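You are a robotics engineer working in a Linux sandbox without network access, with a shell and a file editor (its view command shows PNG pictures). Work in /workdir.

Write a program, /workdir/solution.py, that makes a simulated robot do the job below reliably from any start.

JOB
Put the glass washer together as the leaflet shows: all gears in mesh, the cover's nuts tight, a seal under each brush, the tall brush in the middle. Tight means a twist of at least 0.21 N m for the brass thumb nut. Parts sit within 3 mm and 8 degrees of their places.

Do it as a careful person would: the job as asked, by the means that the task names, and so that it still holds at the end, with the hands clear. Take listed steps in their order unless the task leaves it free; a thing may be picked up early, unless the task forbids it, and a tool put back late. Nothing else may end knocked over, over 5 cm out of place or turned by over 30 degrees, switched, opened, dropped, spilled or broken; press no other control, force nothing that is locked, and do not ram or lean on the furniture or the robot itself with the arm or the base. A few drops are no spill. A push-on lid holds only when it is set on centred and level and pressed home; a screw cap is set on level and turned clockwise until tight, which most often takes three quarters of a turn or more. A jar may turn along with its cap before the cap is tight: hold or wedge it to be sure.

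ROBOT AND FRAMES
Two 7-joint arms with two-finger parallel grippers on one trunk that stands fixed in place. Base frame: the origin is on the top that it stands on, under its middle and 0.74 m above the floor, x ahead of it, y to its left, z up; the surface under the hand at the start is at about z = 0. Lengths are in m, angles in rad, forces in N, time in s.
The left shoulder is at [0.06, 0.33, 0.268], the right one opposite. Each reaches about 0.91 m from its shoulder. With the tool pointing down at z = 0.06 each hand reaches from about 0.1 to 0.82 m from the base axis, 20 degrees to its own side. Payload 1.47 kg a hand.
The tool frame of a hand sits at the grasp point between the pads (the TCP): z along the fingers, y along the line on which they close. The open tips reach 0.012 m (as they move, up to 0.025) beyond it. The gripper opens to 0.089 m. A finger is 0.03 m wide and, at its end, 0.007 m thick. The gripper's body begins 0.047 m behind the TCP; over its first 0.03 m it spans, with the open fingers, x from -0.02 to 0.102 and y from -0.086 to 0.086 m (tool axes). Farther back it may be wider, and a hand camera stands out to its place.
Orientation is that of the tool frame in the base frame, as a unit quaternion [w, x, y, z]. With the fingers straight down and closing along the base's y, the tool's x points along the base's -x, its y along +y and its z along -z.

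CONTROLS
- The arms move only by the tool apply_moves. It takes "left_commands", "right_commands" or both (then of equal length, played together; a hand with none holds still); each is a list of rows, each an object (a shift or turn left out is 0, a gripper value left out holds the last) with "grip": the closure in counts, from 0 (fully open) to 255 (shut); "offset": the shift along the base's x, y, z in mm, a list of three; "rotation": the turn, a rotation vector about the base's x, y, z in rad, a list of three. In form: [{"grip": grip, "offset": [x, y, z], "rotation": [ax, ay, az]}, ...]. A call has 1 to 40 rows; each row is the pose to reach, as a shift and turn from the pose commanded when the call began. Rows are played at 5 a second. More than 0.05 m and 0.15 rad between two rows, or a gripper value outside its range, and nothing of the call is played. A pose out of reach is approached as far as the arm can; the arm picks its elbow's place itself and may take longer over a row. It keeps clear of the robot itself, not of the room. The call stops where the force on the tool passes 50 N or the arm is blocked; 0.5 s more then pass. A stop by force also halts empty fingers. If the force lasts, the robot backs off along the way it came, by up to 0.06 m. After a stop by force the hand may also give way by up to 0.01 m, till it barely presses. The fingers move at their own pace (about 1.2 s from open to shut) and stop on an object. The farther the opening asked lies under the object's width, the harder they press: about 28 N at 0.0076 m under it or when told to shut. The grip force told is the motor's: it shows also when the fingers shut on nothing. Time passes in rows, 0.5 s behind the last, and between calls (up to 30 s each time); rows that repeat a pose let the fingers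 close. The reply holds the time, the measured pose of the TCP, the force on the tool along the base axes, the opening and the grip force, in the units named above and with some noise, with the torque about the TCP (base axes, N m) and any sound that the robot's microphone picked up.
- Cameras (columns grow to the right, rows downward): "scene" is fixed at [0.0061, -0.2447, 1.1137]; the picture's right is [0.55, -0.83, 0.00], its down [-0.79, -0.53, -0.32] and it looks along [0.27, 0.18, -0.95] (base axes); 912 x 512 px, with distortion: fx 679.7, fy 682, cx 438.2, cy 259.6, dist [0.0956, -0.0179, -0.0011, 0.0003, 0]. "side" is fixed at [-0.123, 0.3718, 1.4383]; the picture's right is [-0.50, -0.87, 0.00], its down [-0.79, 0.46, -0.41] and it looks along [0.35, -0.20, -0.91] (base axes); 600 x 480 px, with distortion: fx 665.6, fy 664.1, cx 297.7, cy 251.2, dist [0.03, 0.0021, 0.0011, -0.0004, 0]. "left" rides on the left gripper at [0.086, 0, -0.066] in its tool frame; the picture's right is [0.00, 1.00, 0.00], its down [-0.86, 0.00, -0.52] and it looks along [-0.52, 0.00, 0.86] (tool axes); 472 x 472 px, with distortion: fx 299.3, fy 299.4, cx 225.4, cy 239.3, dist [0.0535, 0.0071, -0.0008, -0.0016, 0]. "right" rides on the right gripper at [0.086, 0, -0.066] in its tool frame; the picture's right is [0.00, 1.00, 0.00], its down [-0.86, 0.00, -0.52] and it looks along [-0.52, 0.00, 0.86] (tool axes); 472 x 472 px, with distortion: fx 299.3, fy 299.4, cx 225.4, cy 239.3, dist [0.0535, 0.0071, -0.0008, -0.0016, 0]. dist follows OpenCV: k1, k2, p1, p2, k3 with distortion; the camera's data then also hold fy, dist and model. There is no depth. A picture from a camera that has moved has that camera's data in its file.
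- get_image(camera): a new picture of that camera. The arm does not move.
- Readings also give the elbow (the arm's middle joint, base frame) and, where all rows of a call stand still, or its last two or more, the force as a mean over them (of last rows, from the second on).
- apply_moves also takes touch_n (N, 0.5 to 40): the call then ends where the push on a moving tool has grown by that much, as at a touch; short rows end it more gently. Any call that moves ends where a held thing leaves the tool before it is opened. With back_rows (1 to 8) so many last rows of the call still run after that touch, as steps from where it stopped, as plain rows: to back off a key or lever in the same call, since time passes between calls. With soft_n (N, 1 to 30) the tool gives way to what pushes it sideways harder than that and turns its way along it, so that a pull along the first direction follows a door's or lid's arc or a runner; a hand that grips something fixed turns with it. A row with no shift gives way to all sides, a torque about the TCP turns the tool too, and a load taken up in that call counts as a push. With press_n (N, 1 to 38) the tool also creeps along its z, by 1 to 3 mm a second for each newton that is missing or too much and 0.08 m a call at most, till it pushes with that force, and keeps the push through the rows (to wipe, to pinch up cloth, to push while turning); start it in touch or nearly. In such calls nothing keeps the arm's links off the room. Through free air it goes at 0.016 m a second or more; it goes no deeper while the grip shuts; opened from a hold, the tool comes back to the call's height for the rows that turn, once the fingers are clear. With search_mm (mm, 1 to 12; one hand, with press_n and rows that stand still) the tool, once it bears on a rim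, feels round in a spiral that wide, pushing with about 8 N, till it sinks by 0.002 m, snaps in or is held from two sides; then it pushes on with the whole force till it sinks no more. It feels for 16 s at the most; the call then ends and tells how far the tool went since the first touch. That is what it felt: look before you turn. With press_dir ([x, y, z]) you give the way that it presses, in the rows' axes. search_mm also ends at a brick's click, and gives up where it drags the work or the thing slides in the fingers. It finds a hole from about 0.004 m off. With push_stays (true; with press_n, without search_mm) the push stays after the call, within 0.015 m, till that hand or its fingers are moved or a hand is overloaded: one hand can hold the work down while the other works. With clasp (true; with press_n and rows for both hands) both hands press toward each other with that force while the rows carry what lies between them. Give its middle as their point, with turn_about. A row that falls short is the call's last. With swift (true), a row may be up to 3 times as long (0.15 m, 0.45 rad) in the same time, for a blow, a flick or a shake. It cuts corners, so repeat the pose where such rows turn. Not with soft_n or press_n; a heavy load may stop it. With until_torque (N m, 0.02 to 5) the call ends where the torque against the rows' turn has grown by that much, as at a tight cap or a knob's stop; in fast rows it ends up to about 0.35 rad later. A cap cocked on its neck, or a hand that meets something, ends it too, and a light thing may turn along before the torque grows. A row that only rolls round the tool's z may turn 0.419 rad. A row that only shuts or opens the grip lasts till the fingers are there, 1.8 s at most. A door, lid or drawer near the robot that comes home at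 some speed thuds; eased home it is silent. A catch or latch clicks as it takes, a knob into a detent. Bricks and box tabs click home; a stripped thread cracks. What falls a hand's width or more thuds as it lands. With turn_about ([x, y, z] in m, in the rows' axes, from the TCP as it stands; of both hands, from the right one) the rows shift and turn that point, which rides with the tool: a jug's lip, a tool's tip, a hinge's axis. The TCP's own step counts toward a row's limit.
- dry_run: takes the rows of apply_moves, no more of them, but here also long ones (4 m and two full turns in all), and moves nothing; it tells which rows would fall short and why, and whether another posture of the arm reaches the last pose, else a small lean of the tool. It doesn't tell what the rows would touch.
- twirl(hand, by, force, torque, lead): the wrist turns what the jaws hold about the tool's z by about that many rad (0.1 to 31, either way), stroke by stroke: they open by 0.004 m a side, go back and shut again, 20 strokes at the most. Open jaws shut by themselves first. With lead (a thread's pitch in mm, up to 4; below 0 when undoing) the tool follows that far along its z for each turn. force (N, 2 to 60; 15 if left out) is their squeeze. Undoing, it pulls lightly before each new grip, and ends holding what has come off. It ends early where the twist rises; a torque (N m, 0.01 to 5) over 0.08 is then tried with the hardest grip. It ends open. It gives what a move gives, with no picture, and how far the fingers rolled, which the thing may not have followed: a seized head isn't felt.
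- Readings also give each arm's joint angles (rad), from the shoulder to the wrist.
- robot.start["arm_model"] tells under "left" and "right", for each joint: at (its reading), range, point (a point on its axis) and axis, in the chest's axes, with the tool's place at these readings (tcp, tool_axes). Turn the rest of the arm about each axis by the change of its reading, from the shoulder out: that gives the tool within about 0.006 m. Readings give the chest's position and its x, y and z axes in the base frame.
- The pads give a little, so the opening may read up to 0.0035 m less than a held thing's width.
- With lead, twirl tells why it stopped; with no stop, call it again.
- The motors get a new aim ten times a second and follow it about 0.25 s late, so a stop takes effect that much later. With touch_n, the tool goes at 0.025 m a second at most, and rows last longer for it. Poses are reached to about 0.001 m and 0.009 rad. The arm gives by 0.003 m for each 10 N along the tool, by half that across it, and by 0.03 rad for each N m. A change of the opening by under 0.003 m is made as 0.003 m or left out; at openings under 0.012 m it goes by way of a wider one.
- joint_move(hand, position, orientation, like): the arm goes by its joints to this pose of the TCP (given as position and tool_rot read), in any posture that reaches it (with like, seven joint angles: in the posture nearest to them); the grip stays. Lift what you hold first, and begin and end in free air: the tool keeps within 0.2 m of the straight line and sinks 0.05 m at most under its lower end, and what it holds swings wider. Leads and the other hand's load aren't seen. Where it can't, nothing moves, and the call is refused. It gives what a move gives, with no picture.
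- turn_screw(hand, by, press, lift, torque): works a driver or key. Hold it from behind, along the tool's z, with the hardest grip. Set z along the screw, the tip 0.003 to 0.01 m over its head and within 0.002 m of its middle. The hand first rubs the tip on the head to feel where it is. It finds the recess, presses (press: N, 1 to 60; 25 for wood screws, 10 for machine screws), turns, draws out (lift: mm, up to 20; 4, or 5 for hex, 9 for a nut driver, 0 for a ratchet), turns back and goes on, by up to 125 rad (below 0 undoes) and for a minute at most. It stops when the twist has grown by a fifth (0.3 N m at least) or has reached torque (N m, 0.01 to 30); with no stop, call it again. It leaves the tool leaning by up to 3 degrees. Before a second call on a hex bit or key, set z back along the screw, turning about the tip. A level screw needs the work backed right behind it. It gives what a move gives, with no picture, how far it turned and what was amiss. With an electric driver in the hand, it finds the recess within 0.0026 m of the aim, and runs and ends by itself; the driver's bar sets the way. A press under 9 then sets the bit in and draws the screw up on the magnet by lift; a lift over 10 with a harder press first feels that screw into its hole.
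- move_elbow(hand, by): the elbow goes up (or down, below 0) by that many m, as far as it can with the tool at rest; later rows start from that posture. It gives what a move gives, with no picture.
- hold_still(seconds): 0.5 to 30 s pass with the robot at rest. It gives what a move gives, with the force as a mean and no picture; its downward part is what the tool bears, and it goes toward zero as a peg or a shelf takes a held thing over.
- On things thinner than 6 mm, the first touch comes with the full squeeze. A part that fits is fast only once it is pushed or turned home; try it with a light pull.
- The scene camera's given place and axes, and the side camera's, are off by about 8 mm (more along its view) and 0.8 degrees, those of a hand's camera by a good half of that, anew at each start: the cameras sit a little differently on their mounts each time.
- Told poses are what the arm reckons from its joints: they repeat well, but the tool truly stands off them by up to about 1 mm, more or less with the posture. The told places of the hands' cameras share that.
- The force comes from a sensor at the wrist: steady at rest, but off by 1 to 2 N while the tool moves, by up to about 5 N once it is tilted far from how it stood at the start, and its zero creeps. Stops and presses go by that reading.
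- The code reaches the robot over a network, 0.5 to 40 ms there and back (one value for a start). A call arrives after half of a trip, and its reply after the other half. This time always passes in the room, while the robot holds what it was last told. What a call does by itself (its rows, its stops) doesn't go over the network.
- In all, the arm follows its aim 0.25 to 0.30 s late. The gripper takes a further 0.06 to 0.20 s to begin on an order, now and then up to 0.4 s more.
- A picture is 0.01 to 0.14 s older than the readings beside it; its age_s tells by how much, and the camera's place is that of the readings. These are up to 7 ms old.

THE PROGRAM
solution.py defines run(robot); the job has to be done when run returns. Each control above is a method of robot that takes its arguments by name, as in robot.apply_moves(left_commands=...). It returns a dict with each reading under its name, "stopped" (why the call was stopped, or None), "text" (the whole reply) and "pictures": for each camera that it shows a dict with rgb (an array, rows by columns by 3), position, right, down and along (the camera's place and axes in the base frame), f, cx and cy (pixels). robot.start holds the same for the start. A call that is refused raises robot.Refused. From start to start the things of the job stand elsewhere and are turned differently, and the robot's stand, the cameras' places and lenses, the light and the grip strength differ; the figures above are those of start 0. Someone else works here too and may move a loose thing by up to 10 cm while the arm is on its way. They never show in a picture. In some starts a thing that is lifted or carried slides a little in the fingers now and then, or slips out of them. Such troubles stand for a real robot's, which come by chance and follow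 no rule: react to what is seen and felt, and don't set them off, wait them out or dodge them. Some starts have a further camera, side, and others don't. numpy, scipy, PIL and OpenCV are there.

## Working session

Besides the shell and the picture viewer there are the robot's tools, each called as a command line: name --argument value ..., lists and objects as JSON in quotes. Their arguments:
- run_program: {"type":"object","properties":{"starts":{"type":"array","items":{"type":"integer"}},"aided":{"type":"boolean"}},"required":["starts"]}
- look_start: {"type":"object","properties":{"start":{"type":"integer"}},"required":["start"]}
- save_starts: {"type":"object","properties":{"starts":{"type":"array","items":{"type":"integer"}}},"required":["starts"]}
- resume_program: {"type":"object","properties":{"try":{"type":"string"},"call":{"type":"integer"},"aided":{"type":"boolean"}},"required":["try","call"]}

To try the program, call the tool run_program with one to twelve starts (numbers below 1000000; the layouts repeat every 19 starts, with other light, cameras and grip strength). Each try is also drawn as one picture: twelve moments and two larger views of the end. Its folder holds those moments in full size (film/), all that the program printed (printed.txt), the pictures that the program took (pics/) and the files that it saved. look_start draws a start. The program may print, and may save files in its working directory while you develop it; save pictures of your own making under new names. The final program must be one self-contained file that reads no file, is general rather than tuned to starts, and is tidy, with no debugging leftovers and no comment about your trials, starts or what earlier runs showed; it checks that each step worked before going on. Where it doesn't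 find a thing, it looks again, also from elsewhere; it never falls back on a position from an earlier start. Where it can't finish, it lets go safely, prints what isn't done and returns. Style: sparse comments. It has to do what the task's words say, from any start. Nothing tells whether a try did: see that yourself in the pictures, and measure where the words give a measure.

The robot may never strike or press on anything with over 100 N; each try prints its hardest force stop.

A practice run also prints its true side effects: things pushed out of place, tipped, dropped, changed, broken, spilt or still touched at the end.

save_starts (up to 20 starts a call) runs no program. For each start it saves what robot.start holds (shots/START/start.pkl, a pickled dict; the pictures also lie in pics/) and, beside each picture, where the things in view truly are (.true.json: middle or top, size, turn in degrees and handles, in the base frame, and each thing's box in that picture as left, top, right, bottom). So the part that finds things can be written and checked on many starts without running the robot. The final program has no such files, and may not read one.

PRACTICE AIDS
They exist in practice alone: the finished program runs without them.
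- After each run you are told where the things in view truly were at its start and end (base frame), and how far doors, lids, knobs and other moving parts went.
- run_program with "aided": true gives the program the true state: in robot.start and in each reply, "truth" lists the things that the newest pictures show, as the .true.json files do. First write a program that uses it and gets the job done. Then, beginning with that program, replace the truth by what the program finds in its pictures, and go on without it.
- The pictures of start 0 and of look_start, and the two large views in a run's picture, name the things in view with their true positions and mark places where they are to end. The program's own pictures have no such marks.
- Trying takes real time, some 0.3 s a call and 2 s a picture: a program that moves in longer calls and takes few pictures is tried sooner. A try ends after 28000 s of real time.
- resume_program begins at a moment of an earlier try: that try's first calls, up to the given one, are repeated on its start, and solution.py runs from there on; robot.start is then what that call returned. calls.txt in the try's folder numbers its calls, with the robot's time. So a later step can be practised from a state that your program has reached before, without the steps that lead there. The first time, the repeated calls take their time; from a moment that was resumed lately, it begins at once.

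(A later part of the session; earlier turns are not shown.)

```bash
cd /workdir; cat src/d_bench.py src/e_arm.py src/z_debug.py; ls . dev
```

```text
# ---------------------------------------------------------------- the bench

NICHE_WIDTH, NICHE_FRONT, NICHE_HEIGHT = 490, 303, 607  # room that the arms may count on, before they see more
TRUNK = [block(30, 80, half=(55, 0)), block(25, 600), block(56, 330, (60, 330)), block(56, 330, (60, -330))]


class Bench:
    """What is known to stand where."""

    def __init__(self):
        self.base = None
        self.loose = []
        self.fitted = []  # posed in the frame of the base
        self.trays = []
        self.furniture = []
        self.cover_place = None
        self.pegs = []  # left bare by the brushes

    def mark_leaflet(self, cover):
        """The leaflet leans back from just behind the cover's tray, with the wall behind it."""
        steps = [block(0, top, (215 + top / 2.2, 0), (120, 270)) for top in range(60, 361, 60)]
        self.cover_place = cover.pose
        self.furniture = [(upright(*cover.position[:2]), steps + [block(0, 600, (500, 0), (190, 1500))])]

    def assembly(self):
        return [Part(part.kind, self.base.pose @ part.pose) for part in self.fitted]

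    def parts(self):
        return ([self.base] if self.base else []) + self.assembly() + self.loose

    def missing(self, kind):
        return kind.count - sum(part.kind is kind for part in self.fitted + self.loose)

    def landmark(self):
        """What shows where the washer stands, and the height of what falls onto it."""
        covers = [part for part in self.assembly() if part.kind is COVER]
        return (covers[0], RIM + PLATE) if covers else (self.base, FLOOR)

    def support(self, pose):
        def within(at, half):
            return (abs(carry(inverse(at), pose[:3, 3]))[:2] < half).all()

        if within(self.base.pose, BASE.blocks[0][2:4]):
            return self.landmark()[1]
        return TRAY_TOP * any(within(*tray) for tray in self.trays)

    def free_place(self, near):
        """A place on a tray with room round it."""
        def merit(place):
            gaps = [apart(place, part.pose) - part.kind.radius for part in self.parts()]
            return min([110] + gaps + [2 * apart(place, peg) for peg in self.pegs]) - apart(place, near) / 15

        return max((at @ upright(x, y, TRAY_TOP) for at, half in self.trays
                    for x, y in product(*np.linspace(50 - half, half - 50, 11).T)), key=merit)

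    def extent(self, side):
        """How far to the left (1) or right (-1) there is room."""
        edges = [side * carry(at, box((-w, w), (-h, h), [0]))[:, 1] for at, (w, h) in self.trays]
        return max([NICHE_WIDTH] + [edge.max() + 170 for edge in edges])

    def crowding(self, tools, discs, margin, without=None):
        """A cost for each tool pose, for coming near known things or low over unknown ground."""
        groups = [(at, [block(0, -99, half=half), *rim(half[0] - 4, half[1] - 4, 4, 14)]) for at, half in self.trays]
        groups += [(p.pose, p.kind.blocks if p is not without else [block(p.kind.radius, -99)]) for p in self.parts()]
        groups += [(upright(0, 0), TRUNK)] + [(at, [block(5, 30)]) for at in self.pegs]
        points = tools[:, None, :3, 3] + discs[:, :3] @ tools[:, :3, :3].transpose(0, 2, 1)
        cost, outside = np.zeros(len(tools)), np.inf
        for index, (pose, blocks) in enumerate(groups + self.furniture):
            local = carry(inverse(pose), points)
            for x, y, w, h, radius, top in blocks:
                beside = length(np.maximum(abs(local[..., :2] - (x, y)) - (w, h), 0)) - radius
                outside = np.minimum(outside, beside) if index < len(groups) else outside
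                clearance = np.maximum(beside - discs[:, 3], local[..., 2] - top).min(1)
                cost += np.maximum(1 - clearance / margin, 0) ** 2 * 10
        unknown = np.interp(outside + np.minimum(discs[:, 3], 26), (15, 35, 70, 300), (-99, 120, 135, 170))
        return cost + np.maximum(unknown - points[..., 2], 0).max(1) / 8


# ---------------------------------------------------------------- the arms

WIDE = 88.9


class Arm:
    def __init__(self, robot, name, bench):
        self.robot, self.name, self.bench = robot, name, bench
        self.side = 1 if name == 'left' else -1
        model = {key: np.array(value) for key, value in robot.start['arm_model'][name].items()}
        chest = frame(1000 * np.array(robot.start['chest position']), np.array(robot.start['chest axes']).T)
        self.axes = model['axis'] @ chest[:3, :3].T
        self.pivots = carry(chest, 1000 * model['point'])
        self.home = chest @ frame(1000 * model['tcp'], model['tool_axes'].T)
        self.home_joints, self.limits = model['at'], model['range'].T
        self.shoulder = self.pivots[0]
        self.mount = MOUNT
        self.load = None  # posed in the tool frame
        self.barred = []  # postures in which the arm met something
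        self.read(robot.start)
        self.aim = self.pose

    def read(self, reply):
        def value(key):
            return np.array(reply[f'{self.name}_{key}'])

        self.pose = frame(1000 * value('position'), Rotation.from_quat(np.roll(value('tool_rot'), -1)).as_matrix())
        self.gap, self.joints = 1000 * float(value('finger_gap')), value('joint angles')
        self.wrench, self.squeeze = np.r_[value('contact_force'), value('ft_torque')], value('grip_force')

    def chain(self, joints):
        """Tool poses, joint axes and pivots for rows of joint angles."""
        link, axes, pivots = np.tile(np.eye(4), (len(joints), 1, 1)), [], []
        for axis, pivot, angles in zip(self.axes, self.pivots, (joints - self.home_joints).T):
            axes.append(link[:, :3, :3] @ axis)
            pivots.append(link[:, :3, :3] @ pivot + link[:, :3, 3])
            link[:, :3, :3] = link[:, :3, :3] @ Rotation.from_rotvec(np.outer(angles, axis)).as_matrix()
            link[:, :3, 3] = pivots[-1] - link[:, :3, :3] @ pivot
        return link @ self.home, np.stack(axes, 1), np.stack(pivots, 1)

    def solve(self, joints, goals, rounds, free=1):
        """Follows the goals with the least change of the joints; also gives what is left and the last Jacobian."""
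        for _ in range(rounds):
            tools, axes, pivots = self.chain(joints)
            turns = Rotation.from_matrix(goals[:, :3, :3] @ tools[:, :3, :3].transpose(0, 2, 1)).as_rotvec()
            error = np.c_[(goals - tools)[:, :3, 3] / 300, turns]
            slopes = np.dstack([np.cross(axes, tools[:, None, :3, 3] - pivots) / 300, axes]).transpose(0, 2, 1) * free
            back = slopes.transpose(0, 2, 1)
            step = (back @ np.linalg.solve(slopes @ back + 1e-4 * np.eye(6), error[..., None]))[..., 0]
            joints = joints + step / np.maximum(abs(step).max(1, keepdims=True) / .3, 1)
        return joints, 300 * length(error), slopes

    def strain(self, joints):
        """A cost for each posture, for leaving the room, stretching or nearing a joint's end."""
        tools, axes, pivots = self.chain(joints)
        elbow, wrist = pivots[:, 3], pivots[:, 5]
        forearm = axes[:, 4] * np.sign(((elbow - wrist) * axes[:, 4]).sum(1, keepdims=True))
        balls = [(elbow - 55 * axes[:, 3], 58), (elbow + 15 * axes[:, 3], 58),
                 *[(wrist + d * forearm, r) for d, r in ((0, 55), (60, 64), (120, 74), (180, 76), (240, 70))],
                 *[(tools[:, :3] @ (x, 0, z, 1), r) for x, z, r in ((0, -235, 45), (0, -60, 90), (90, -66, 25))]]
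        extents, cost = (self.bench.extent(1), self.bench.extent(-1)), 0
        for centre, radius in balls:
            x, y, z = centre.T
            ahead, above = x - NICHE_FRONT, z - NICHE_HEIGHT
            shelf = np.maximum(np.minimum(ahead, above), 0) - np.hypot(np.minimum(ahead, 0), np.minimum(above, 0))
            robot = np.maximum(105 - np.hypot(x - self.shoulder[0], y + self.shoulder[1]), 65 - np.hypot(x, y))
            cost = np.maximum(cost, radius + np.max([shelf, robot, y - extents[0], -y - extents[1]], 0))
        for posture in self.barred:
            cost = cost + 25 * np.maximum(1 - length((joints - posture)[:, :6]) / .6, 0)
        beyond = np.maximum(self.limits[0] - joints, joints - self.limits[1]).max(1)
        return cost + 200 * np.maximum(beyond + .15, 0) + 20 * np.maximum(1 - joints[:, 3], 0)

    def postures(self, goals, rises=()):
        """For each tool pose, the best way to hold the elbow for it and for rises from it, and its cost."""
        way = np.sign(self.axes[0, 2])
        outward = azimuth((goals[:, :3, 3] - 250 * goals[:, :3, 2] - self.shoulder).T)
        joints = np.tile([0, -.2, 0, 2.2, 0, 1.2, 0], (len(goals), 1))
        joints[:, 0] = way * np.radians(outward)
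        joints[:, 6] = -way * np.radians(wrap(azimuth(goals[:, :3, 1].T) + 90 - outward))
        joints, _, _ = self.solve(joints, goals, 12, np.arange(7) != 2)
        count, goals, joints = len(goals), np.tile(goals, (2, 1, 1)), np.tile(joints, (2, 1))
        swing, options = np.outer(np.repeat([1, -1], count), np.eye(7)[2]), []
        for step in range(13):
            joints, miss, slopes = self.solve(joints, goals, 3)
            reached = [(joints, miss)] + [self.solve(joints, raised(goals, rise), 4)[:2] for rise in rises]
            cost = np.max([self.strain(angles) + np.maximum(short - 1, 0) for angles, short in reached], 0)
            options += [np.c_[cost + .4 * step, joints].reshape(2, count, 8)]
            idle = np.linalg.svd(slopes)[2][:, -1]
            swing = idle * np.where((idle * swing).sum(1, keepdims=True) < 0, -1, 1)
            joints = joints + .22 * swing
        options = np.vstack(options)
        best = options[options[..., 0].argmin(0), np.arange(count)]
        return best[:, 1:], best[:, 0] + best[:, 7] ** 2 / 3

    def discs(self):
        discs = hand_discs(self.gap)
        if self.load:
            ends = carry(self.load.pose, [(0, 0, 0), (0, 0, self.load.kind.height)])
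            discs = np.vstack([discs, np.c_[ends, [self.load.kind.radius] * 2]])
        return discs

    def route(self, goal, dip):
        """Postures to swing through: from above where the tool is to above the goal."""
        def hazard(stops):
            joints = np.vstack([np.linspace(a, b, 22) for a, b in zip(stops, stops[1:])])
            tools = self.chain(joints)[0]
            costs = self.strain(joints) + 2 * self.bench.crowding(tools, self.discs(), 14)
            effort = tools[:, 2, 3].mean() / 60 + len(stops) + 100 * max(stops[1:, 3].max() - 2.92, 0)
            return costs.max() - min(costs[0], present) + costs.mean() / 2 + effort

        present = self.strain(self.joints[None])[0]
        ends = np.vstack([self.joints, self.postures(goal[None], (-dip, np.clip(240 - goal[2, 3], 0, 80)))[0]])
        heights = range(70, 390, 20)
        lifts = np.array([at_height(end, max(z, end[2, 3])) for z in heights for end in (self.pose, goal)])
        routes = list(self.solve(np.tile(ends, (len(heights), 1)), lifts, 7)[0].reshape(-1, 2, 7))
        best = min(routes, key=hazard)
        if hazard(best) > 10:
            middles = self.chain(np.mean(routes, 1))[0]
            detours = [(stops, at_height(frame((x, 0, 0)) @ middle, max(z, 200, goal[2, 3])))
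                       for stops, middle, z in zip(routes, middles, heights) for x in (-120, -60, 0, 90)]
            vias = self.postures(np.array([pose for _, pose in detours]))[0]
            best = min([best] + [np.insert(stops, 1, via, 0) for (stops, _), via in zip(detours, vias)], key=hazard)
        return best, hazard(best)

    def command(self, control, **arguments):
        """Runs a control; tells why it stopped early, if it did."""
        try:
            reply = getattr(self.robot, control)(**arguments)
        except self.robot.Refused as refusal:
            raise Refusal(f'the {self.name} arm refused a move: {refusal}') from None
        self.read(reply)
        stopped = reply['stopped'] or ''
        if stopped:
            self.aim = self.pose
        if 'blocked' in stopped:
            self.barred.append(self.joints)
        if 'blocked' in stopped or 'its limit' in stopped:
            raise Trouble(stopped)
        if self.load and self.gap < self.load.kind.width - 9:
            raise Trouble(f'the {self.load.kind.name} slipped out of the hand')
        return stopped

    def follow(self, poses, gap=None, **options):
        """Plays poses as rows; tells whether they ended at a touch."""
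        rows = [{'offset': (pose - self.aim)[:3, 3].tolist(), 'rotation': turn_between(self.aim, pose).tolist()}
                for pose in poses]
        if gap is not None:
            rows[0]['grip'] = float(np.clip(255 * (1 - gap / WIDE), 0, 255))
        stopped = self.command('apply_moves', **{f'{self.name}_commands': rows}, **options)
        if 'left the tool' in stopped:  # also told when a light hold merely eases
            nearest = np.argmin([length((pose - self.pose)[:3, 3]) + 50 * length(turn_between(self.pose, pose))
                                 for pose in poses])
            return self.follow(poses[nearest:], gap, **options)
        if not stopped:
            self.aim = poses[-1]
        return bool(stopped)

    def line(self, goal, step=35, **options):
        shift, swing = (goal - self.aim)[:3, 3], turn_between(self.aim, goal)
        count = min(int(max(length(shift) / step, length(swing) / .14)) + 1, 40)
        return self.follow([nudged(self.aim, np.r_[shift, 1000 * swing] * k / count) for k in range(1, count + 1)],
                           **options)

    def rise(self, by, **options):
        self.line(raised(self.aim, by), **options)

    def lower(self, z, force, step=3):
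        """Goes straight down to a height or a touch; gives the height reached."""
        start = self.aim
        if self.line(at_height(start, z), step, touch_n=force):
            self.aim = at_height(start, self.pose[2, 3])
        return self.pose[2, 3]

    def bear_down(self, z, force, step, at_rest):
        """Pushes down step by step to a height or a force, giving way sideways."""
        for _ in range(30):
            push = (self.wrench - at_rest)[:3]
            if self.pose[2, 3] < z or push[2] > force:
                return
            sink = min(.3 * (force + 6 - push[2]), step, self.pose[2, 3] - z + 1.5)
            self.line(frame(push * (.25, .25, 0) - sink * UP) @ self.aim, 3)

    def feel_for_hole(self):
        self.follow([self.aim] * 2, press_n=8, press_dir=[0, 0, -1], search_mm=4)
        self.aim = self.pose

    def grip(self, gap):
        self.follow([self.aim], gap)

    def swing(self, joints, goal, splits=2):
        """Goes to a posture by the joints; failing that in stages, and the last bit in a straight line."""
        try:
            stopped = self.command('joint_move', hand=self.name, position=(goal[:3, 3] / 1000).tolist(),
                                   orientation=np.roll(Rotation.from_matrix(goal[:3, :3]).as_quat(), 1).tolist(),
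                                   like=joints.tolist())
        except Refusal:
            stopped = True
        if stopped and splits:
            halfway = (self.joints + joints) / 2
            self.swing(halfway, self.chain(halfway[None])[0][0], splits - 1)
            self.swing(joints, goal, splits - 1)
        elif stopped:
            self.line(goal)
        else:
            self.aim = goal if length((goal - self.pose)[:3, 3]) < 3 else self.pose

    def climb(self, z):
        """Goes straight up, turning the camera away from the other arm if that is in the way."""
        for turned in (0, -40 * np.sign(heading_of(self.aim))):
            self.line(spun(at_height(self.aim, z), turned))
            if self.pose[2, 3] > z - 6:
                return
            self.aim = self.pose
        raise Trouble(f'the {self.name} hand cannot rise')

    def travel(self, goal, gap=None, dip=0):
        """Goes to a pose, in a posture from which the tool can sink by the dip."""
        stops, hazard = self.route(goal, dip)
        if hazard > 60:
            raise Trouble(f'the {self.name} arm has no clear way')
        tools = self.chain(stops)[0]
        tools[-1] = at_height(goal, max(tools[-1, 2, 3] - 1, goal[2, 3]))
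        if tools[0, 2, 3] > self.pose[2, 3] + 3:
            self.climb(tools[0, 2, 3])
        for joints, tool in zip(stops[1:], tools[1:]):
            self.swing(joints, tool)
        if length((goal - self.aim)[:3, 3]) > .5 or (gap is not None and abs(gap - self.gap) > 3):
            self.line(goal, gap=gap)

    def settle(self, goal, point):
        """Goes to a pose nearby, and trims the aim till a point that rides with the tool is where it should be."""
        self.line(goal, 15)
        for _ in range(2):
            error = (carry(goal, point) - carry(self.pose, point)) * (1, 1, 0)
            if length(error) < .75:
                break
            self.line(frame(error) @ self.aim)

    def look(self):
        self.command('hold_still', seconds=.5)
        picture = self.robot.get_image(camera=self.name)['pictures'][self.name]
        return View(picture, self.pose[:3, 3], self.gap, self.mount)


# ======== development only
import pickle, sys, time, traceback
np.set_printoptions(precision=2, suppress=True, linewidth=250)
_L = open('log.txt', 'w'); _V = []; _T0 = time.time(); _S = {'n': 0, 't': 0}
def _log(*a): print(*a, file=_L, flush=True)
def _where(): return '/'.join(f.name for f in traceback.extract_stack()[:-2] if f.name in Job.__dict__ and f.name not in ('run', 'persist') or f.name in ('travel', 'settle', 'lower', 'grip', 'roll', 'rise', 'feel_for_hole', 'bear_down'))
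def _lean(T): return np.degrees(np.arcsin(T[2, 0]))
def _hook(owner, name, after):
    f = owner[name] if isinstance(owner, dict) else getattr(owner, name)
    def g(*a, **k):
        x = f(*a, **k); after(x, *a, **k); return x
    owner.__setitem__(name, g) if isinstance(owner, dict) else setattr(owner, name, g)
def _read(x, arm, r):
    if not hasattr(arm, 'aim'): return
    _S['n'] += 1; _S['t'] = r['time']
    ex = {k: v for k, v in r.items() if k not in arm.robot.start and 'allow' not in k and 'mean' not in k and 'stop' not in k}
    _log(f"{_S['n']} {r['time']:.1f} ({time.time() - _T0:.0f}) {arm.name[0]} {_where()}", arm.pose[:3, 3].round(1), f'h{heading_of(arm.pose):.1f}/{_lean(arm.pose):.1f} gap {arm.gap:.1f} g', r[arm.name + '_grip_force'], 'F', arm.wrench[:3], f'M {arm.wrench[5]:.2f}', 'q', arm.joints, f'st {arm.strain(arm.joints[None])[0]:.0f}', (r['stopped'] or '')[:130], ex or '')
_hook(Arm, 'read', _read)
def _pk(p): return p and (p.kind.name, p.pose.copy())
def _look(v, arm):
    _S['n'] += 1; b = arm.bench; v.n = _S['n']
    _V.append(dict(n=v.n, hand=arm.name, tag=_where(), position=v.tool[:3, 3].copy(), gap=v.gap, mount=v.mount, parts=[_pk(p) for p in b.parts()], load=_pk(arm.load), fitted=[_pk(p) for p in b.fitted], trays=b.trays))
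_hook(Arm, 'look', _look)
def _measure(x, view, part, others, slack):
    if 'sighting' not in [f.name for f in traceback.extract_stack()]:
        _log(f'  MEASURE {view.n} {part.kind.name} slack {slack}', x[0][:3, 3], 'moved', (x[0] - part.pose)[:2, 3], f'{wrap(azimuth(x[0][:, 0]) - azimuth(part.pose[:, 0])):.2f} share {x[1]:.2f}')
_hook(globals(), 'measure', _measure)
_hook(globals(), 'measure_held', lambda x, v, l, *a: _log(f'  HELD {v.n} {l.kind.name}', (x[0] - l.pose)[:3, 3], (1000 * turn_between(l.pose, x[0])).round(), f'share {x[1]:.2f}'))
_hook(globals(), 'calibrate', lambda x, v, b=None: _log('  MOUNT', (inverse(MOUNT) @ x[0])[:3, 3], 1000 * turn_between(np.eye(4), inverse(MOUNT) @ x[0])))
_hook(Job, 'take_stock', lambda x, j, v: _log('  STOCK', x, ' '.join('%s(%d,%d,%d)' % (p.kind.name[:2], *p.position) for p in j.bench.loose)))
_hook(Arm, 'route', lambda x, a, g, d: _log(f'  ROUTE hazard {x[1]:.1f} stops {len(x[0])}', x[0][-1]))
_hook(Job, 'plan_grasp', lambda x, j, a, p, s: _log('  PLAN', a.name, p.kind.name, p.position, np.array(x)))
_run = run
_print = print
def print(*a, **k):
    _print(*a, **k)
    if 'file' not in k: _print('PRINT', *a, file=_L, flush=True)
def run(robot):
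    try: _run(robot)
    finally:
        pickle.dump(_V, open('views.pkl', 'wb')); print(f"sim {_S['t']:.0f} s, real {time.time() - _T0:.0f} s, cpu {time.process_time():.0f} s")
.:
dev
pics
runs
shots
solution.py
src
src_v1
src_v2
src_v3
start0

dev:
build.py
collect.py
e
ed.py
exp1.py
l.sh
lg.sh
lib0.py
ll.sh
mc.py
meas.py
mock.py
mockbase.py
mont.py
mounts.pkl
near.py
nuts.py
off.py
py
sb.sh
seals.py
show.py
skipnut.py
t1.py
t2.py
t3.py
t4.py
t5.py
trial6.py
trial7.py
v1.py
v2.py
v3.py
v4.py
x1.py
x2.py
x3.py
x4.py
x5.py
xbase.py
xd.py
xm.py
```

```bash
cd /workdir; cat src/b_vision.py src/c_find.py
```

```text
# ---------------------------------------------------------------- measuring in pictures

MOUNT = frame((86.4, 0, -66), turn([0, -0.5436, 0]) @ turn(np.pi / 2 * UP))


@dataclass
class Trace:
    """Points along an outline, with their pixels and outward normals."""
    contrast: str
    points: np.ndarray
    pixels: np.ndarray
    normals: np.ndarray


class View:
    """A picture of a hand camera."""

    def __init__(self, picture, position, gap, mount):
        axes = np.stack([picture['right'], picture['down'], picture['along']], 1)
        self.tool = frame(position, Rotation.from_matrix(axes).as_matrix() @ MOUNT[:3, :3].T)
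        self.gap, self.mount = gap, mount
        self.focal = np.array([picture['f'], picture.get('fy', picture['f'])])
        self.centre = np.array([picture['cx'], picture['cy']])
        self.distortion = np.array(picture.get('dist', [0] * 5), float)
        self.rgb = picture['rgb'].astype(np.float32)
        grey = self.rgb.mean(2)
        self.channels = {'any': self.rgb, 'dark': -grey, 'glint': 80 * np.log(grey + 10),
                         'fuzzy': cv2.GaussianBlur(-160 * np.log(grey + 20), (0, 0), 2)}

    @property
    def camera(self):
        return self.tool @ self.mount

    def pixels(self, points):
        """Projects points that are given in the camera's frame."""
        x, y = np.clip(points[:, :2] / np.maximum(points[:, 2:], 1), -4, 4).T
        k1, k2, p1, p2, k3 = self.distortion
        r = np.minimum(x * x + y * y, 2)
        gain = 1 + r * (k1 + r * (k2 + r * k3)) + 2 * (p1 * y + p2 * x)
        return np.c_[x * gain + p2 * r, y * gain + p1 * r] * self.focal + self.centre

    def project(self, points):
        return self.pixels(carry(inverse(self.camera), points))

    def layers(self, parts, hand=True):
        """For each pixel, the level of the highest known piece that covers it."""
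        image = np.full(self.rgb.shape[:2], -100, np.float32)
        for pieces, pose in [(p.kind.pieces, p.pose) for p in parts] + hand * [(finger_pieces(self.gap), self.tool)]:
            self.outlines(pieces, inverse(self.camera) @ pose, pose[2, 3], image)
        return image

    def outlines(self, pieces, relative, z, layers, step=1.5):
        """Paints pieces into the layers; gives points along their outlines, as pixels too, and their normals."""
        found = []
        for piece in pieces:
            points = piece.points
            seen = carry(relative, points)
            if seen[:, 2].max() < 30:
                continue
            if seen[:, 2].min() < 20:
                points = clipped(points, seen[:, 2] - 20)
                seen = carry(relative, points)
            flat = seen[:, :2] / seen[:, 2:] * self.focal
            hull = cv2.convexHull(flat.astype(np.float32), returnPoints=False)[:, 0]
            hull = np.r_[hull, hull[0]]
            way = np.r_[0, np.cumsum(length(np.diff(flat[hull], axis=0)))]
            stops = np.linspace(0, way[-1], int(np.clip(way[-1] / step, 6, 1500)), endpoint=False)
            weighted = np.c_[points[hull], np.ones(len(hull))] / seen[hull, 2:]
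            weighted = np.stack([np.interp(stops, way, column) for column in weighted.T], 1)
            points = weighted[:, :3] / weighted[:, 3:]
            pixels = self.pixels(carry(relative, points))
            along = np.roll(pixels, -1, 0) - np.roll(pixels, 1, 0)
            paint(layers, pixels, z + piece.level)
            found.append((piece, points, pixels, along[:, ::-1] * (1, -1) / (length(along)[:, None] + 1e-9)))
        return found

    def traces(self, pieces, relative, z, layers):
        """The outlines that nothing hides, one trace for each sort of contrast."""
        layers, rows = layers.copy(), {}
        for piece, points, pixels, normals in self.outlines(pieces, relative, z, layers):
            level = z + piece.level
            free = ((points[:, 2] > piece.foot) & (sample(layers, pixels + 2 * normals, np.inf) < level - .05)
                    & (sample(layers, pixels - 1.5 * normals, np.inf) < level + .05))
            if piece.contrast and free.any():
                rows.setdefault(piece.contrast, []).append(np.c_[points, pixels, normals][free])
        return [Trace(contrast, *np.hsplit(np.vstack(group), [3, 5])) for contrast, group in rows.items()]

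    def steps(self, trace, shifts, width):
        """The step in the picture across each point of a trace, for rows of shifts."""
        inner, outer = (cv2.remap(self.channels[trace.contrast],
                                  (trace.pixels + side * width * trace.normals + shifts).astype(np.float32), None,
                                  cv2.INTER_LINEAR if width > 1 else cv2.INTER_CUBIC, borderMode=cv2.BORDER_REPLICATE)
                        for side in (-1, 1))
        return length(inner - outer) / 1.7 if trace.contrast == 'any' else inner - outer

    def edges(self, trace, reach):
        """Offsets along the normals to the best edges nearby, and their weights."""
        weight = .2 if trace.contrast == 'fuzzy' else 1
        reach += 5 * (1 - weight)
        offsets = np.arange(-reach, reach + .01, .25)
        steps = self.steps(trace, offsets[:, None, None] * trace.normals, .75)
        peaks = (steps[1:-1] >= steps[:-2]) & (steps[1:-1] >= steps[2:])
        best = np.argmax(peaks * steps[1:-1] * np.exp(-.35 * (offsets[1:-1, None] / reach) ** 2), 0)
        columns = np.arange(len(best))
        before, top, after = (steps[best + k, columns] for k in range(3))
        fine = np.clip(.5 * (before - after) / np.minimum(before - 2 * top + after, -1e-6), -1, 1)
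        return offsets[best + 1] + .25 * fine, weight * (peaks[best, columns] & (top > 4))

    def share(self, traces):
        """How much of the sharp outlines lies on edges."""
        edges = [self.edges(trace, 3) for trace in traces if trace.contrast != 'fuzzy']
        return np.concatenate([np.zeros(8)] + [weights * (abs(offsets) < 1.2) for offsets, weights in edges]).mean()


def clipped(points, depth):
    """What remains of a convex set of points where depth is positive."""
    front, back = depth > 0, depth <= 0
    share = depth[front, None] / (depth[front, None] - depth[back])
    cuts = points[front, None] + share[..., None] * (points[back] - points[front, None])
    return np.vstack([points[front], cuts.reshape(-1, 3)])


def sample(image, pixels, outside=0):
    column, row = np.round(pixels).astype(int).T
    inside = (column > 1) & (row > 1) & (column < image.shape[1] - 2) & (row < image.shape[0] - 2)
    return np.where(inside, image[row * inside, column * inside], outside)


def paint(layers, outline, level):
    low = np.clip(outline.min(0), 0, layers.shape[::-1]).astype(int)
    high = np.clip(outline.max(0) + 2, 0, layers.shape[::-1]).astype(int)
    window = layers[low[1]:high[1], low[0]:high[0]]
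    if window.size:
        mask = cv2.fillPoly(np.zeros(window.shape, np.uint8), [np.round(outline - low).astype(np.int32)], 1)
        window[(mask > 0) & (window < level)] = level


class Fit:
    """Finds the parameters that lay outlines on edges.

    A sight is (view, pieces, z, layers); relatives(parameters) gives each one's pose in its camera's frame.
    """

    def __init__(self, sights, relatives, count):
        self.sights, self.relatives, self.x = sights, relatives, np.zeros(count)

    def traces(self):
        return [view.traces(pieces, relative, z, layers)
                for (view, pieces, z, layers), relative in zip(self.sights, self.relatives(self.x))]

    def flows(self):
        """Each trace with its view, and how its pixels move with each parameter."""
        nearby = [self.relatives(self.x + change / 100) for change in np.eye(len(self.x))]
        return [(view, trace, 100 * np.stack([view.pixels(carry(p, trace.points)) - trace.pixels for p in poses]))
                for (view, *_), traces, poses in zip(self.sights, self.traces(), zip(*nearby)) for trace in traces]

    def search(self, ranges, blur=1.7):
        """Tries many values within the ranges, ever closer round the best ones."""
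        flows = [(view, Trace(t.contrast, t.points[::k], t.pixels[::k], t.normals[::k]), flow[:, ::k], k ** .5)
                 for view, t, flow in self.flows() for k in [len(t.points) // 150 + 1]]
        dice, best = np.random.default_rng(0), np.zeros((30, len(self.x)))
        for size, width, count in ((1, blur, 80), (.15, blur ** .5, 25), (.05, 1.1, 15)):
            trials = np.vstack([best, *(best + size * np.multiply(ranges, dice.uniform(-1, 1, (count, *best.shape))))])
            scores = sum(weight * np.tanh(view.steps(trace, np.tensordot(trials, flow, 1), width) / 15).sum(1)
                         for view, trace, flow, weight in flows)
            best = trials[np.argsort(-scores * np.ones(len(trials)), kind='stable')[:30]]
        self.x = self.x + best[0]
        return self

    def refine(self, spread, reaches=(4, 3, 2, 1.5)):
        """Robust least squares; the last unknown is how far blur swells all outlines."""
        prior = np.diag(np.r_[spread, .1] ** -2.0)
        for reach in reaches:
            rows = [np.zeros((0, len(prior) + 1))]
            for view, trace, flow in self.flows():
                offsets, weights = view.edges(trace, reach)
                rows.append(np.c_[(flow * trace.normals).sum(2).T, np.ones(len(offsets)), offsets] * weights[:, None])
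            slopes, offsets = np.vstack(rows)[:, :-1], np.vstack(rows)[:, -1]
            step = np.zeros(len(prior))
            for _ in range(8):
                weighted = slopes.T / (1 + ((slopes @ step - offsets) * 3 / reach) ** 2)
                step = np.linalg.solve(weighted @ slopes + prior, weighted @ offsets - prior @ np.r_[self.x, 0])
            self.x = self.x + step[:-1]
        return self

    def shares(self):
        return [view.share(traces) for (view, *_), traces in zip(self.sights, self.traces())]


def slid(pose, change):
    """Moved about on its support."""
    return nudged(pose, np.r_[change[:2], 0, 0, 0, change[2]])


def measure(view, part, others, slack):
    """Refines where a part stands; gives its pose and how well it matches."""
    kind = part.kind
    reach = apart(part.pose, view.camera) + kind.radius
    before = [other for other in others if other is not part and apart(other.pose, view.camera) - other.kind.radius < reach]
    sight = view, kind.pieces, part.position[2], view.layers(before)
    ranges = slack, slack, 1000 * min(slack / kind.radius, np.radians(kind.period / 2)) + .01
    fit = Fit([sight], lambda x: [inverse(view.camera) @ slid(part.pose, x)], 3).search(ranges).refine(ranges)
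    return slid(part.pose, fit.x), fit.shares()[0]


def measure_held(view, load, slide, ranges, spread):
    """Refines how a part lies between the pads: shifted across, slid down, tipped and spun."""
    pads, down = frame((0, 0, fingertip(view.gap) - 8)), -load.pose[:3, 2]

    def shifted(x):
        shift = x[0] * np.cross((0, 1, 0), down) + (slide + x[1]) * down + (0, x[4], 0)
        return pads @ nudge([*shift, 0, x[2], 0]) @ inverse(pads) @ load.pose @ nudge([0, 0, 0, 0, 0, x[3]])

    camera = inverse(view.mount) @ np.diag([1, view.gap / SEAL.width if load.kind is SEAL else 1, 1, 1])
    fit = Fit([(view, load.kind.pieces, 0, view.layers([]))], lambda x: [camera @ shifted(x)], 5)
    spin = 1500 / load.kind.radius if load.kind.period else .01
    fit.search((*ranges, spin, 0)).refine((*spread, spin, .1))
    return shifted(fit.x), fit.shares()[0]


def calibrate(views, base=None, others=()):
    """Finds how the camera sits on the hand: from the fingers, and from the base seen from several sides."""
    mount = views[0].mount
    sights = [(view, finger_pieces(view.gap), 0, view.layers([], hand=False)) for view in views]
    if base is None:
        fit = Fit(sights, lambda x: [inverse(mount @ nudge(x))] * len(views), 6)
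        fit.search((12, 12, 24, 0, 0, 0), 4).search((2, 2, 4, 0, 0, 25)).refine([10] * 3 + [3] * 3)
        return mount @ nudge(fit.x), None

    def relatives(x):
        camera, place = inverse(mount @ nudge(x)), slid(base.pose, x[6:9])
        return [camera] * len(views) + [camera @ inverse(view.tool @ nudge(error)) @ place
                                        for view, error in zip(views, x[9:].reshape(-1, 6))]

    sights += [(view, BASE.pieces, 0, view.layers(others)) for view in views]
    spread = [10] * 8 + [50] + ([.2] * 3 + [.7] * 3) * len(views)
    x = Fit(sights, relatives, len(spread)).refine(spread, (6, 5, 4, 3, 2, 1.5, 1.5)).x
    return mount @ nudge(x), slid(base.pose, x[6:9])


# ---------------------------------------------------------------- finding parts

CELL = 2
GRID = np.stack(np.meshgrid(np.arange(-100, 700, CELL), np.arange(-800, 800, CELL), [0.0]), -1)[:, :, 0]
HUES = {SEAL: (-20, 10), PINION: (10, 29), NUT: (29, 62), TALL_BRUSH: (-155, -115), 'tray': (125, 175)}


def colour_mask(view, kind):
    rgb = cv2.GaussianBlur(view.rgb, (0, 0), .8)
    grey = rgb.mean(2)
    plain = (grey > 70) & (grey < 235) & (np.ptp(rgb, axis=2) < .35 * grey) & (rgb[..., 1] < 1.07 * grey)
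    white = np.median(np.vstack([rgb[plain], (150, 140, 130)]), 0)
    hue, saturation, value = cv2.split(cv2.cvtColor((rgb / white).astype(np.float32), cv2.COLOR_RGB2HSV))
    if kind is SHORT_BRUSH:
        return value < .42
    low, high = HUES[kind]
    vivid = {TALL_BRUSH: .6, 'tray': .22}.get(kind, .36)
    return (wrap(hue) > low) & (wrap(hue) < high) & (saturation > vivid) & (value > .2)


def top_view(views, images, layers, z, step=1):
    """The images blended on a level plane, leaving out what known things hide; NaN where unseen."""
    points = (GRID[::step, ::step] + z * UP).reshape(-1, 3)
    total = weights = 0
    for view, image, levels in zip(views, images, layers):
        pixels = view.project(points).astype(np.float32).reshape(len(GRID) // step, -1, 2)
        distance = length(points - view.camera[:3, 3]).reshape(pixels.shape[:2])
        free = (cv2.dilate(levels, np.ones((5, 5))) < z).astype(np.uint8)
        weight = cv2.remap(free, pixels, None, cv2.INTER_NEAREST) * (distance < 620) / distance ** 3
        total = total + weight * cv2.remap(image.astype(np.float32), pixels, None, cv2.INTER_LINEAR)
        weights = weights + weight
    return total / np.where(weights > 0, weights, np.nan)


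def ring_mean(image, inner, outer, waves=0):
    """For each cell, the mean over a ring round it, or the strength and phase of a wave along that ring."""
    side = np.arange(-(outer // CELL), outer // CELL + 1) * CELL
    offsets = side + 1j * side[:, None]
    ring = (abs(offsets) >= inner) & (abs(offsets) <= outer)
    kernel = ring * np.exp(1j * waves * np.angle(offsets)) / ring.sum()
    image = np.nan_to_num(image)
    return cv2.filter2D(image, -1, kernel.real) + (1j * cv2.filter2D(image, -1, kernel.imag) if waves else 0)


def peaks(score, least, spacing, most=10):
    score = np.nan_to_num(score)
    for _ in range(most):
        cell = np.unravel_index(score.argmax(), score.shape)
        if score[cell] < least:
            return
        yield cell
        cv2.circle(score, (int(cell[1]), int(cell[0])), spacing // CELL, 0, -1)


def spot_coloured(kind, views, layers, z):
    seen = top_view(views, [colour_mask(view, kind) for view in views], layers, z + 8)
    radius = int(kind.radius) + 2
    score = ring_mean(seen, 0, radius) - 2 * ring_mean(seen, radius + 5, radius + 10)
    return [upright(*GRID[cell]) for cell in peaks(score, .27, 24)]


def spot_gears(kind, views, layers, z):
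    grey = top_view(views, [view.channels['glint'] for view in views], layers, z + 9)
    seen = np.isfinite(grey) * 1.0
    detail = np.tanh((grey - ring_mean(grey, 0, 8) / (ring_mean(seen, 0, 8) + 1e-6)) / 5)
    wave = ring_mean(detail, 24, 31, 12)
    return [upright(*GRID[cell], np.angle(wave[cell], deg=True) / 12 + flip)
            for cell in peaks(abs(wave), .17, 50) for flip in (0, 15)]


def spot_brushes(kind, views, layers, z):
    masks = [colour_mask(view, kind) for view in views]
    slices = [top_view(views, masks, layers, z + h) for h in np.linspace(15, kind.height - 30, 4)]
    cap = top_view(views, [view.channels['glint'] for view in views], layers, z + kind.height)
    body = np.mean([ring_mean(cut, 13, 21) - .5 * ring_mean(cut, 32, 42) for cut in slices], 0)
    score = body + np.clip(ring_mean(cap, 0, 8) - ring_mean(cap, 13, 19), -50, 50) / 250
    return [upright(*GRID[cell]) for cell in peaks(score * (body > .35), .55, 44)]


def spot_plates(kind, views, layers, z):
    """Looks for the rectangle that base and cover share."""
    corners = kind.pieces[0].points
    grey = top_view(views, [view.rgb[..., 0] ** .5 for view in views], layers, z + corners[:, 2].max(), 2)
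    down, across = np.gradient(cv2.GaussianBlur(grey, (5, 5), 1))
    slope = np.nan_to_num(across + 1j * down)
    grain = np.fft.fft2(slope ** 2 / (abs(slope) ** 2 + .03))
    (w, h, _), run = corners.max(0), np.linspace(-1, 1, 50)
    outline = np.r_[w + 1j * h * run, -w + 1j * h * run, w * run + 1j * h, w * run - 1j * h] / (2 * CELL)
    found = []
    for yaw in np.arange(0, 180, 2.5):
        spin, template = np.exp(1j * np.radians(yaw)), np.zeros(grey.shape, complex)
        cells = np.round(outline * spin)
        np.add.at(template, (cells.imag.astype(int), cells.real.astype(int)), np.repeat([1, -1], 100) * spin ** 2 / 200)
        score = np.fft.ifft2(grain * np.fft.fft2(template).conj()).real
        found += [(score[cell], upright(*GRID[::2, ::2][cell], yaw)) for cell in peaks(score, .3, 10, 4)]
    poses = []
    for _, pose in sorted(found, key=lambda item: -item[0]):
        if all(apart(pose, other) > 12 for other in poses):
            poses.append(pose)
    return poses[:5]


SPOTTERS = {BASE: spot_plates, COVER: spot_plates, GEAR: spot_gears, TALL_BRUSH: spot_brushes, SHORT_BRUSH: spot_brushes}


def find_trays(views):
    green = top_view(views, [colour_mask(view, 'tray') for view in views], [view.layers([]) for view in views], 10)
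    mask = cv2.morphologyEx((green > .4).astype(np.uint8), cv2.MORPH_CLOSE, np.ones((25, 25)))
    outlines = cv2.findContours(mask, cv2.RETR_EXTERNAL, cv2.CHAIN_APPROX_SIMPLE)[0]
    return [(upright(*GRID[0, 0, :2] + CELL * np.array(centre), 0, yaw), np.array(size) * CELL / 2)
            for centre, size, yaw in map(cv2.minAreaRect, outlines) if min(size) * CELL > 150]


def sighting(part, views, layers, others, slack):
    """Measures a part in the views that show it best; gives its pose, how well it matches and how much shows."""
    points = carry(part.pose, np.vstack([piece.points for piece in part.kind.pieces[:2]]))
    shown = [(sample(levels, view.project(points), np.inf) < points[:, 2]).mean() for view, levels in zip(views, layers)]
    worth = [seen ** 3 / length(view.camera[:3, 3] - part.position) for view, seen in zip(views, shown)]
    pose, share = max((measure(views[k], part, others, slack) for k in np.argsort(worth)[-2:]
                       if worth[k] >= .6 * max(worth)), key=lambda result: result[1])
    return pose, share, max(shown)


def find(kind, views, others, z, support=None):
    """The parts of a kind that stand at about a height, best first; support gives the height under a place."""
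    layers = [view.layers(others) for view in views]
    scored = []
    for pose in SPOTTERS.get(kind, spot_coloured)(kind, views, layers, z):
        part = Part(kind, at_height(pose, support(pose) if support else z))
        if abs(part.position[2] - z) < 6:
            part.pose, share, _ = sighting(part, views, layers, others, 10)
            scored.append((share, part))
    found = []
    for share, part in sorted(scored, key=lambda item: -item[0]):
        alone = all(apart(part.pose, other.pose) > .8 * (min(kind.radius, 30) + min(other.kind.radius, 25))
                    for other in found + others if abs(other.position[2] - z) < 15)
        if alone and share > {BASE: .72, COVER: .75, GEAR: .55, SEAL: .6, NUT: .6}.get(kind, .52):
            found.append(part)
    return found
```

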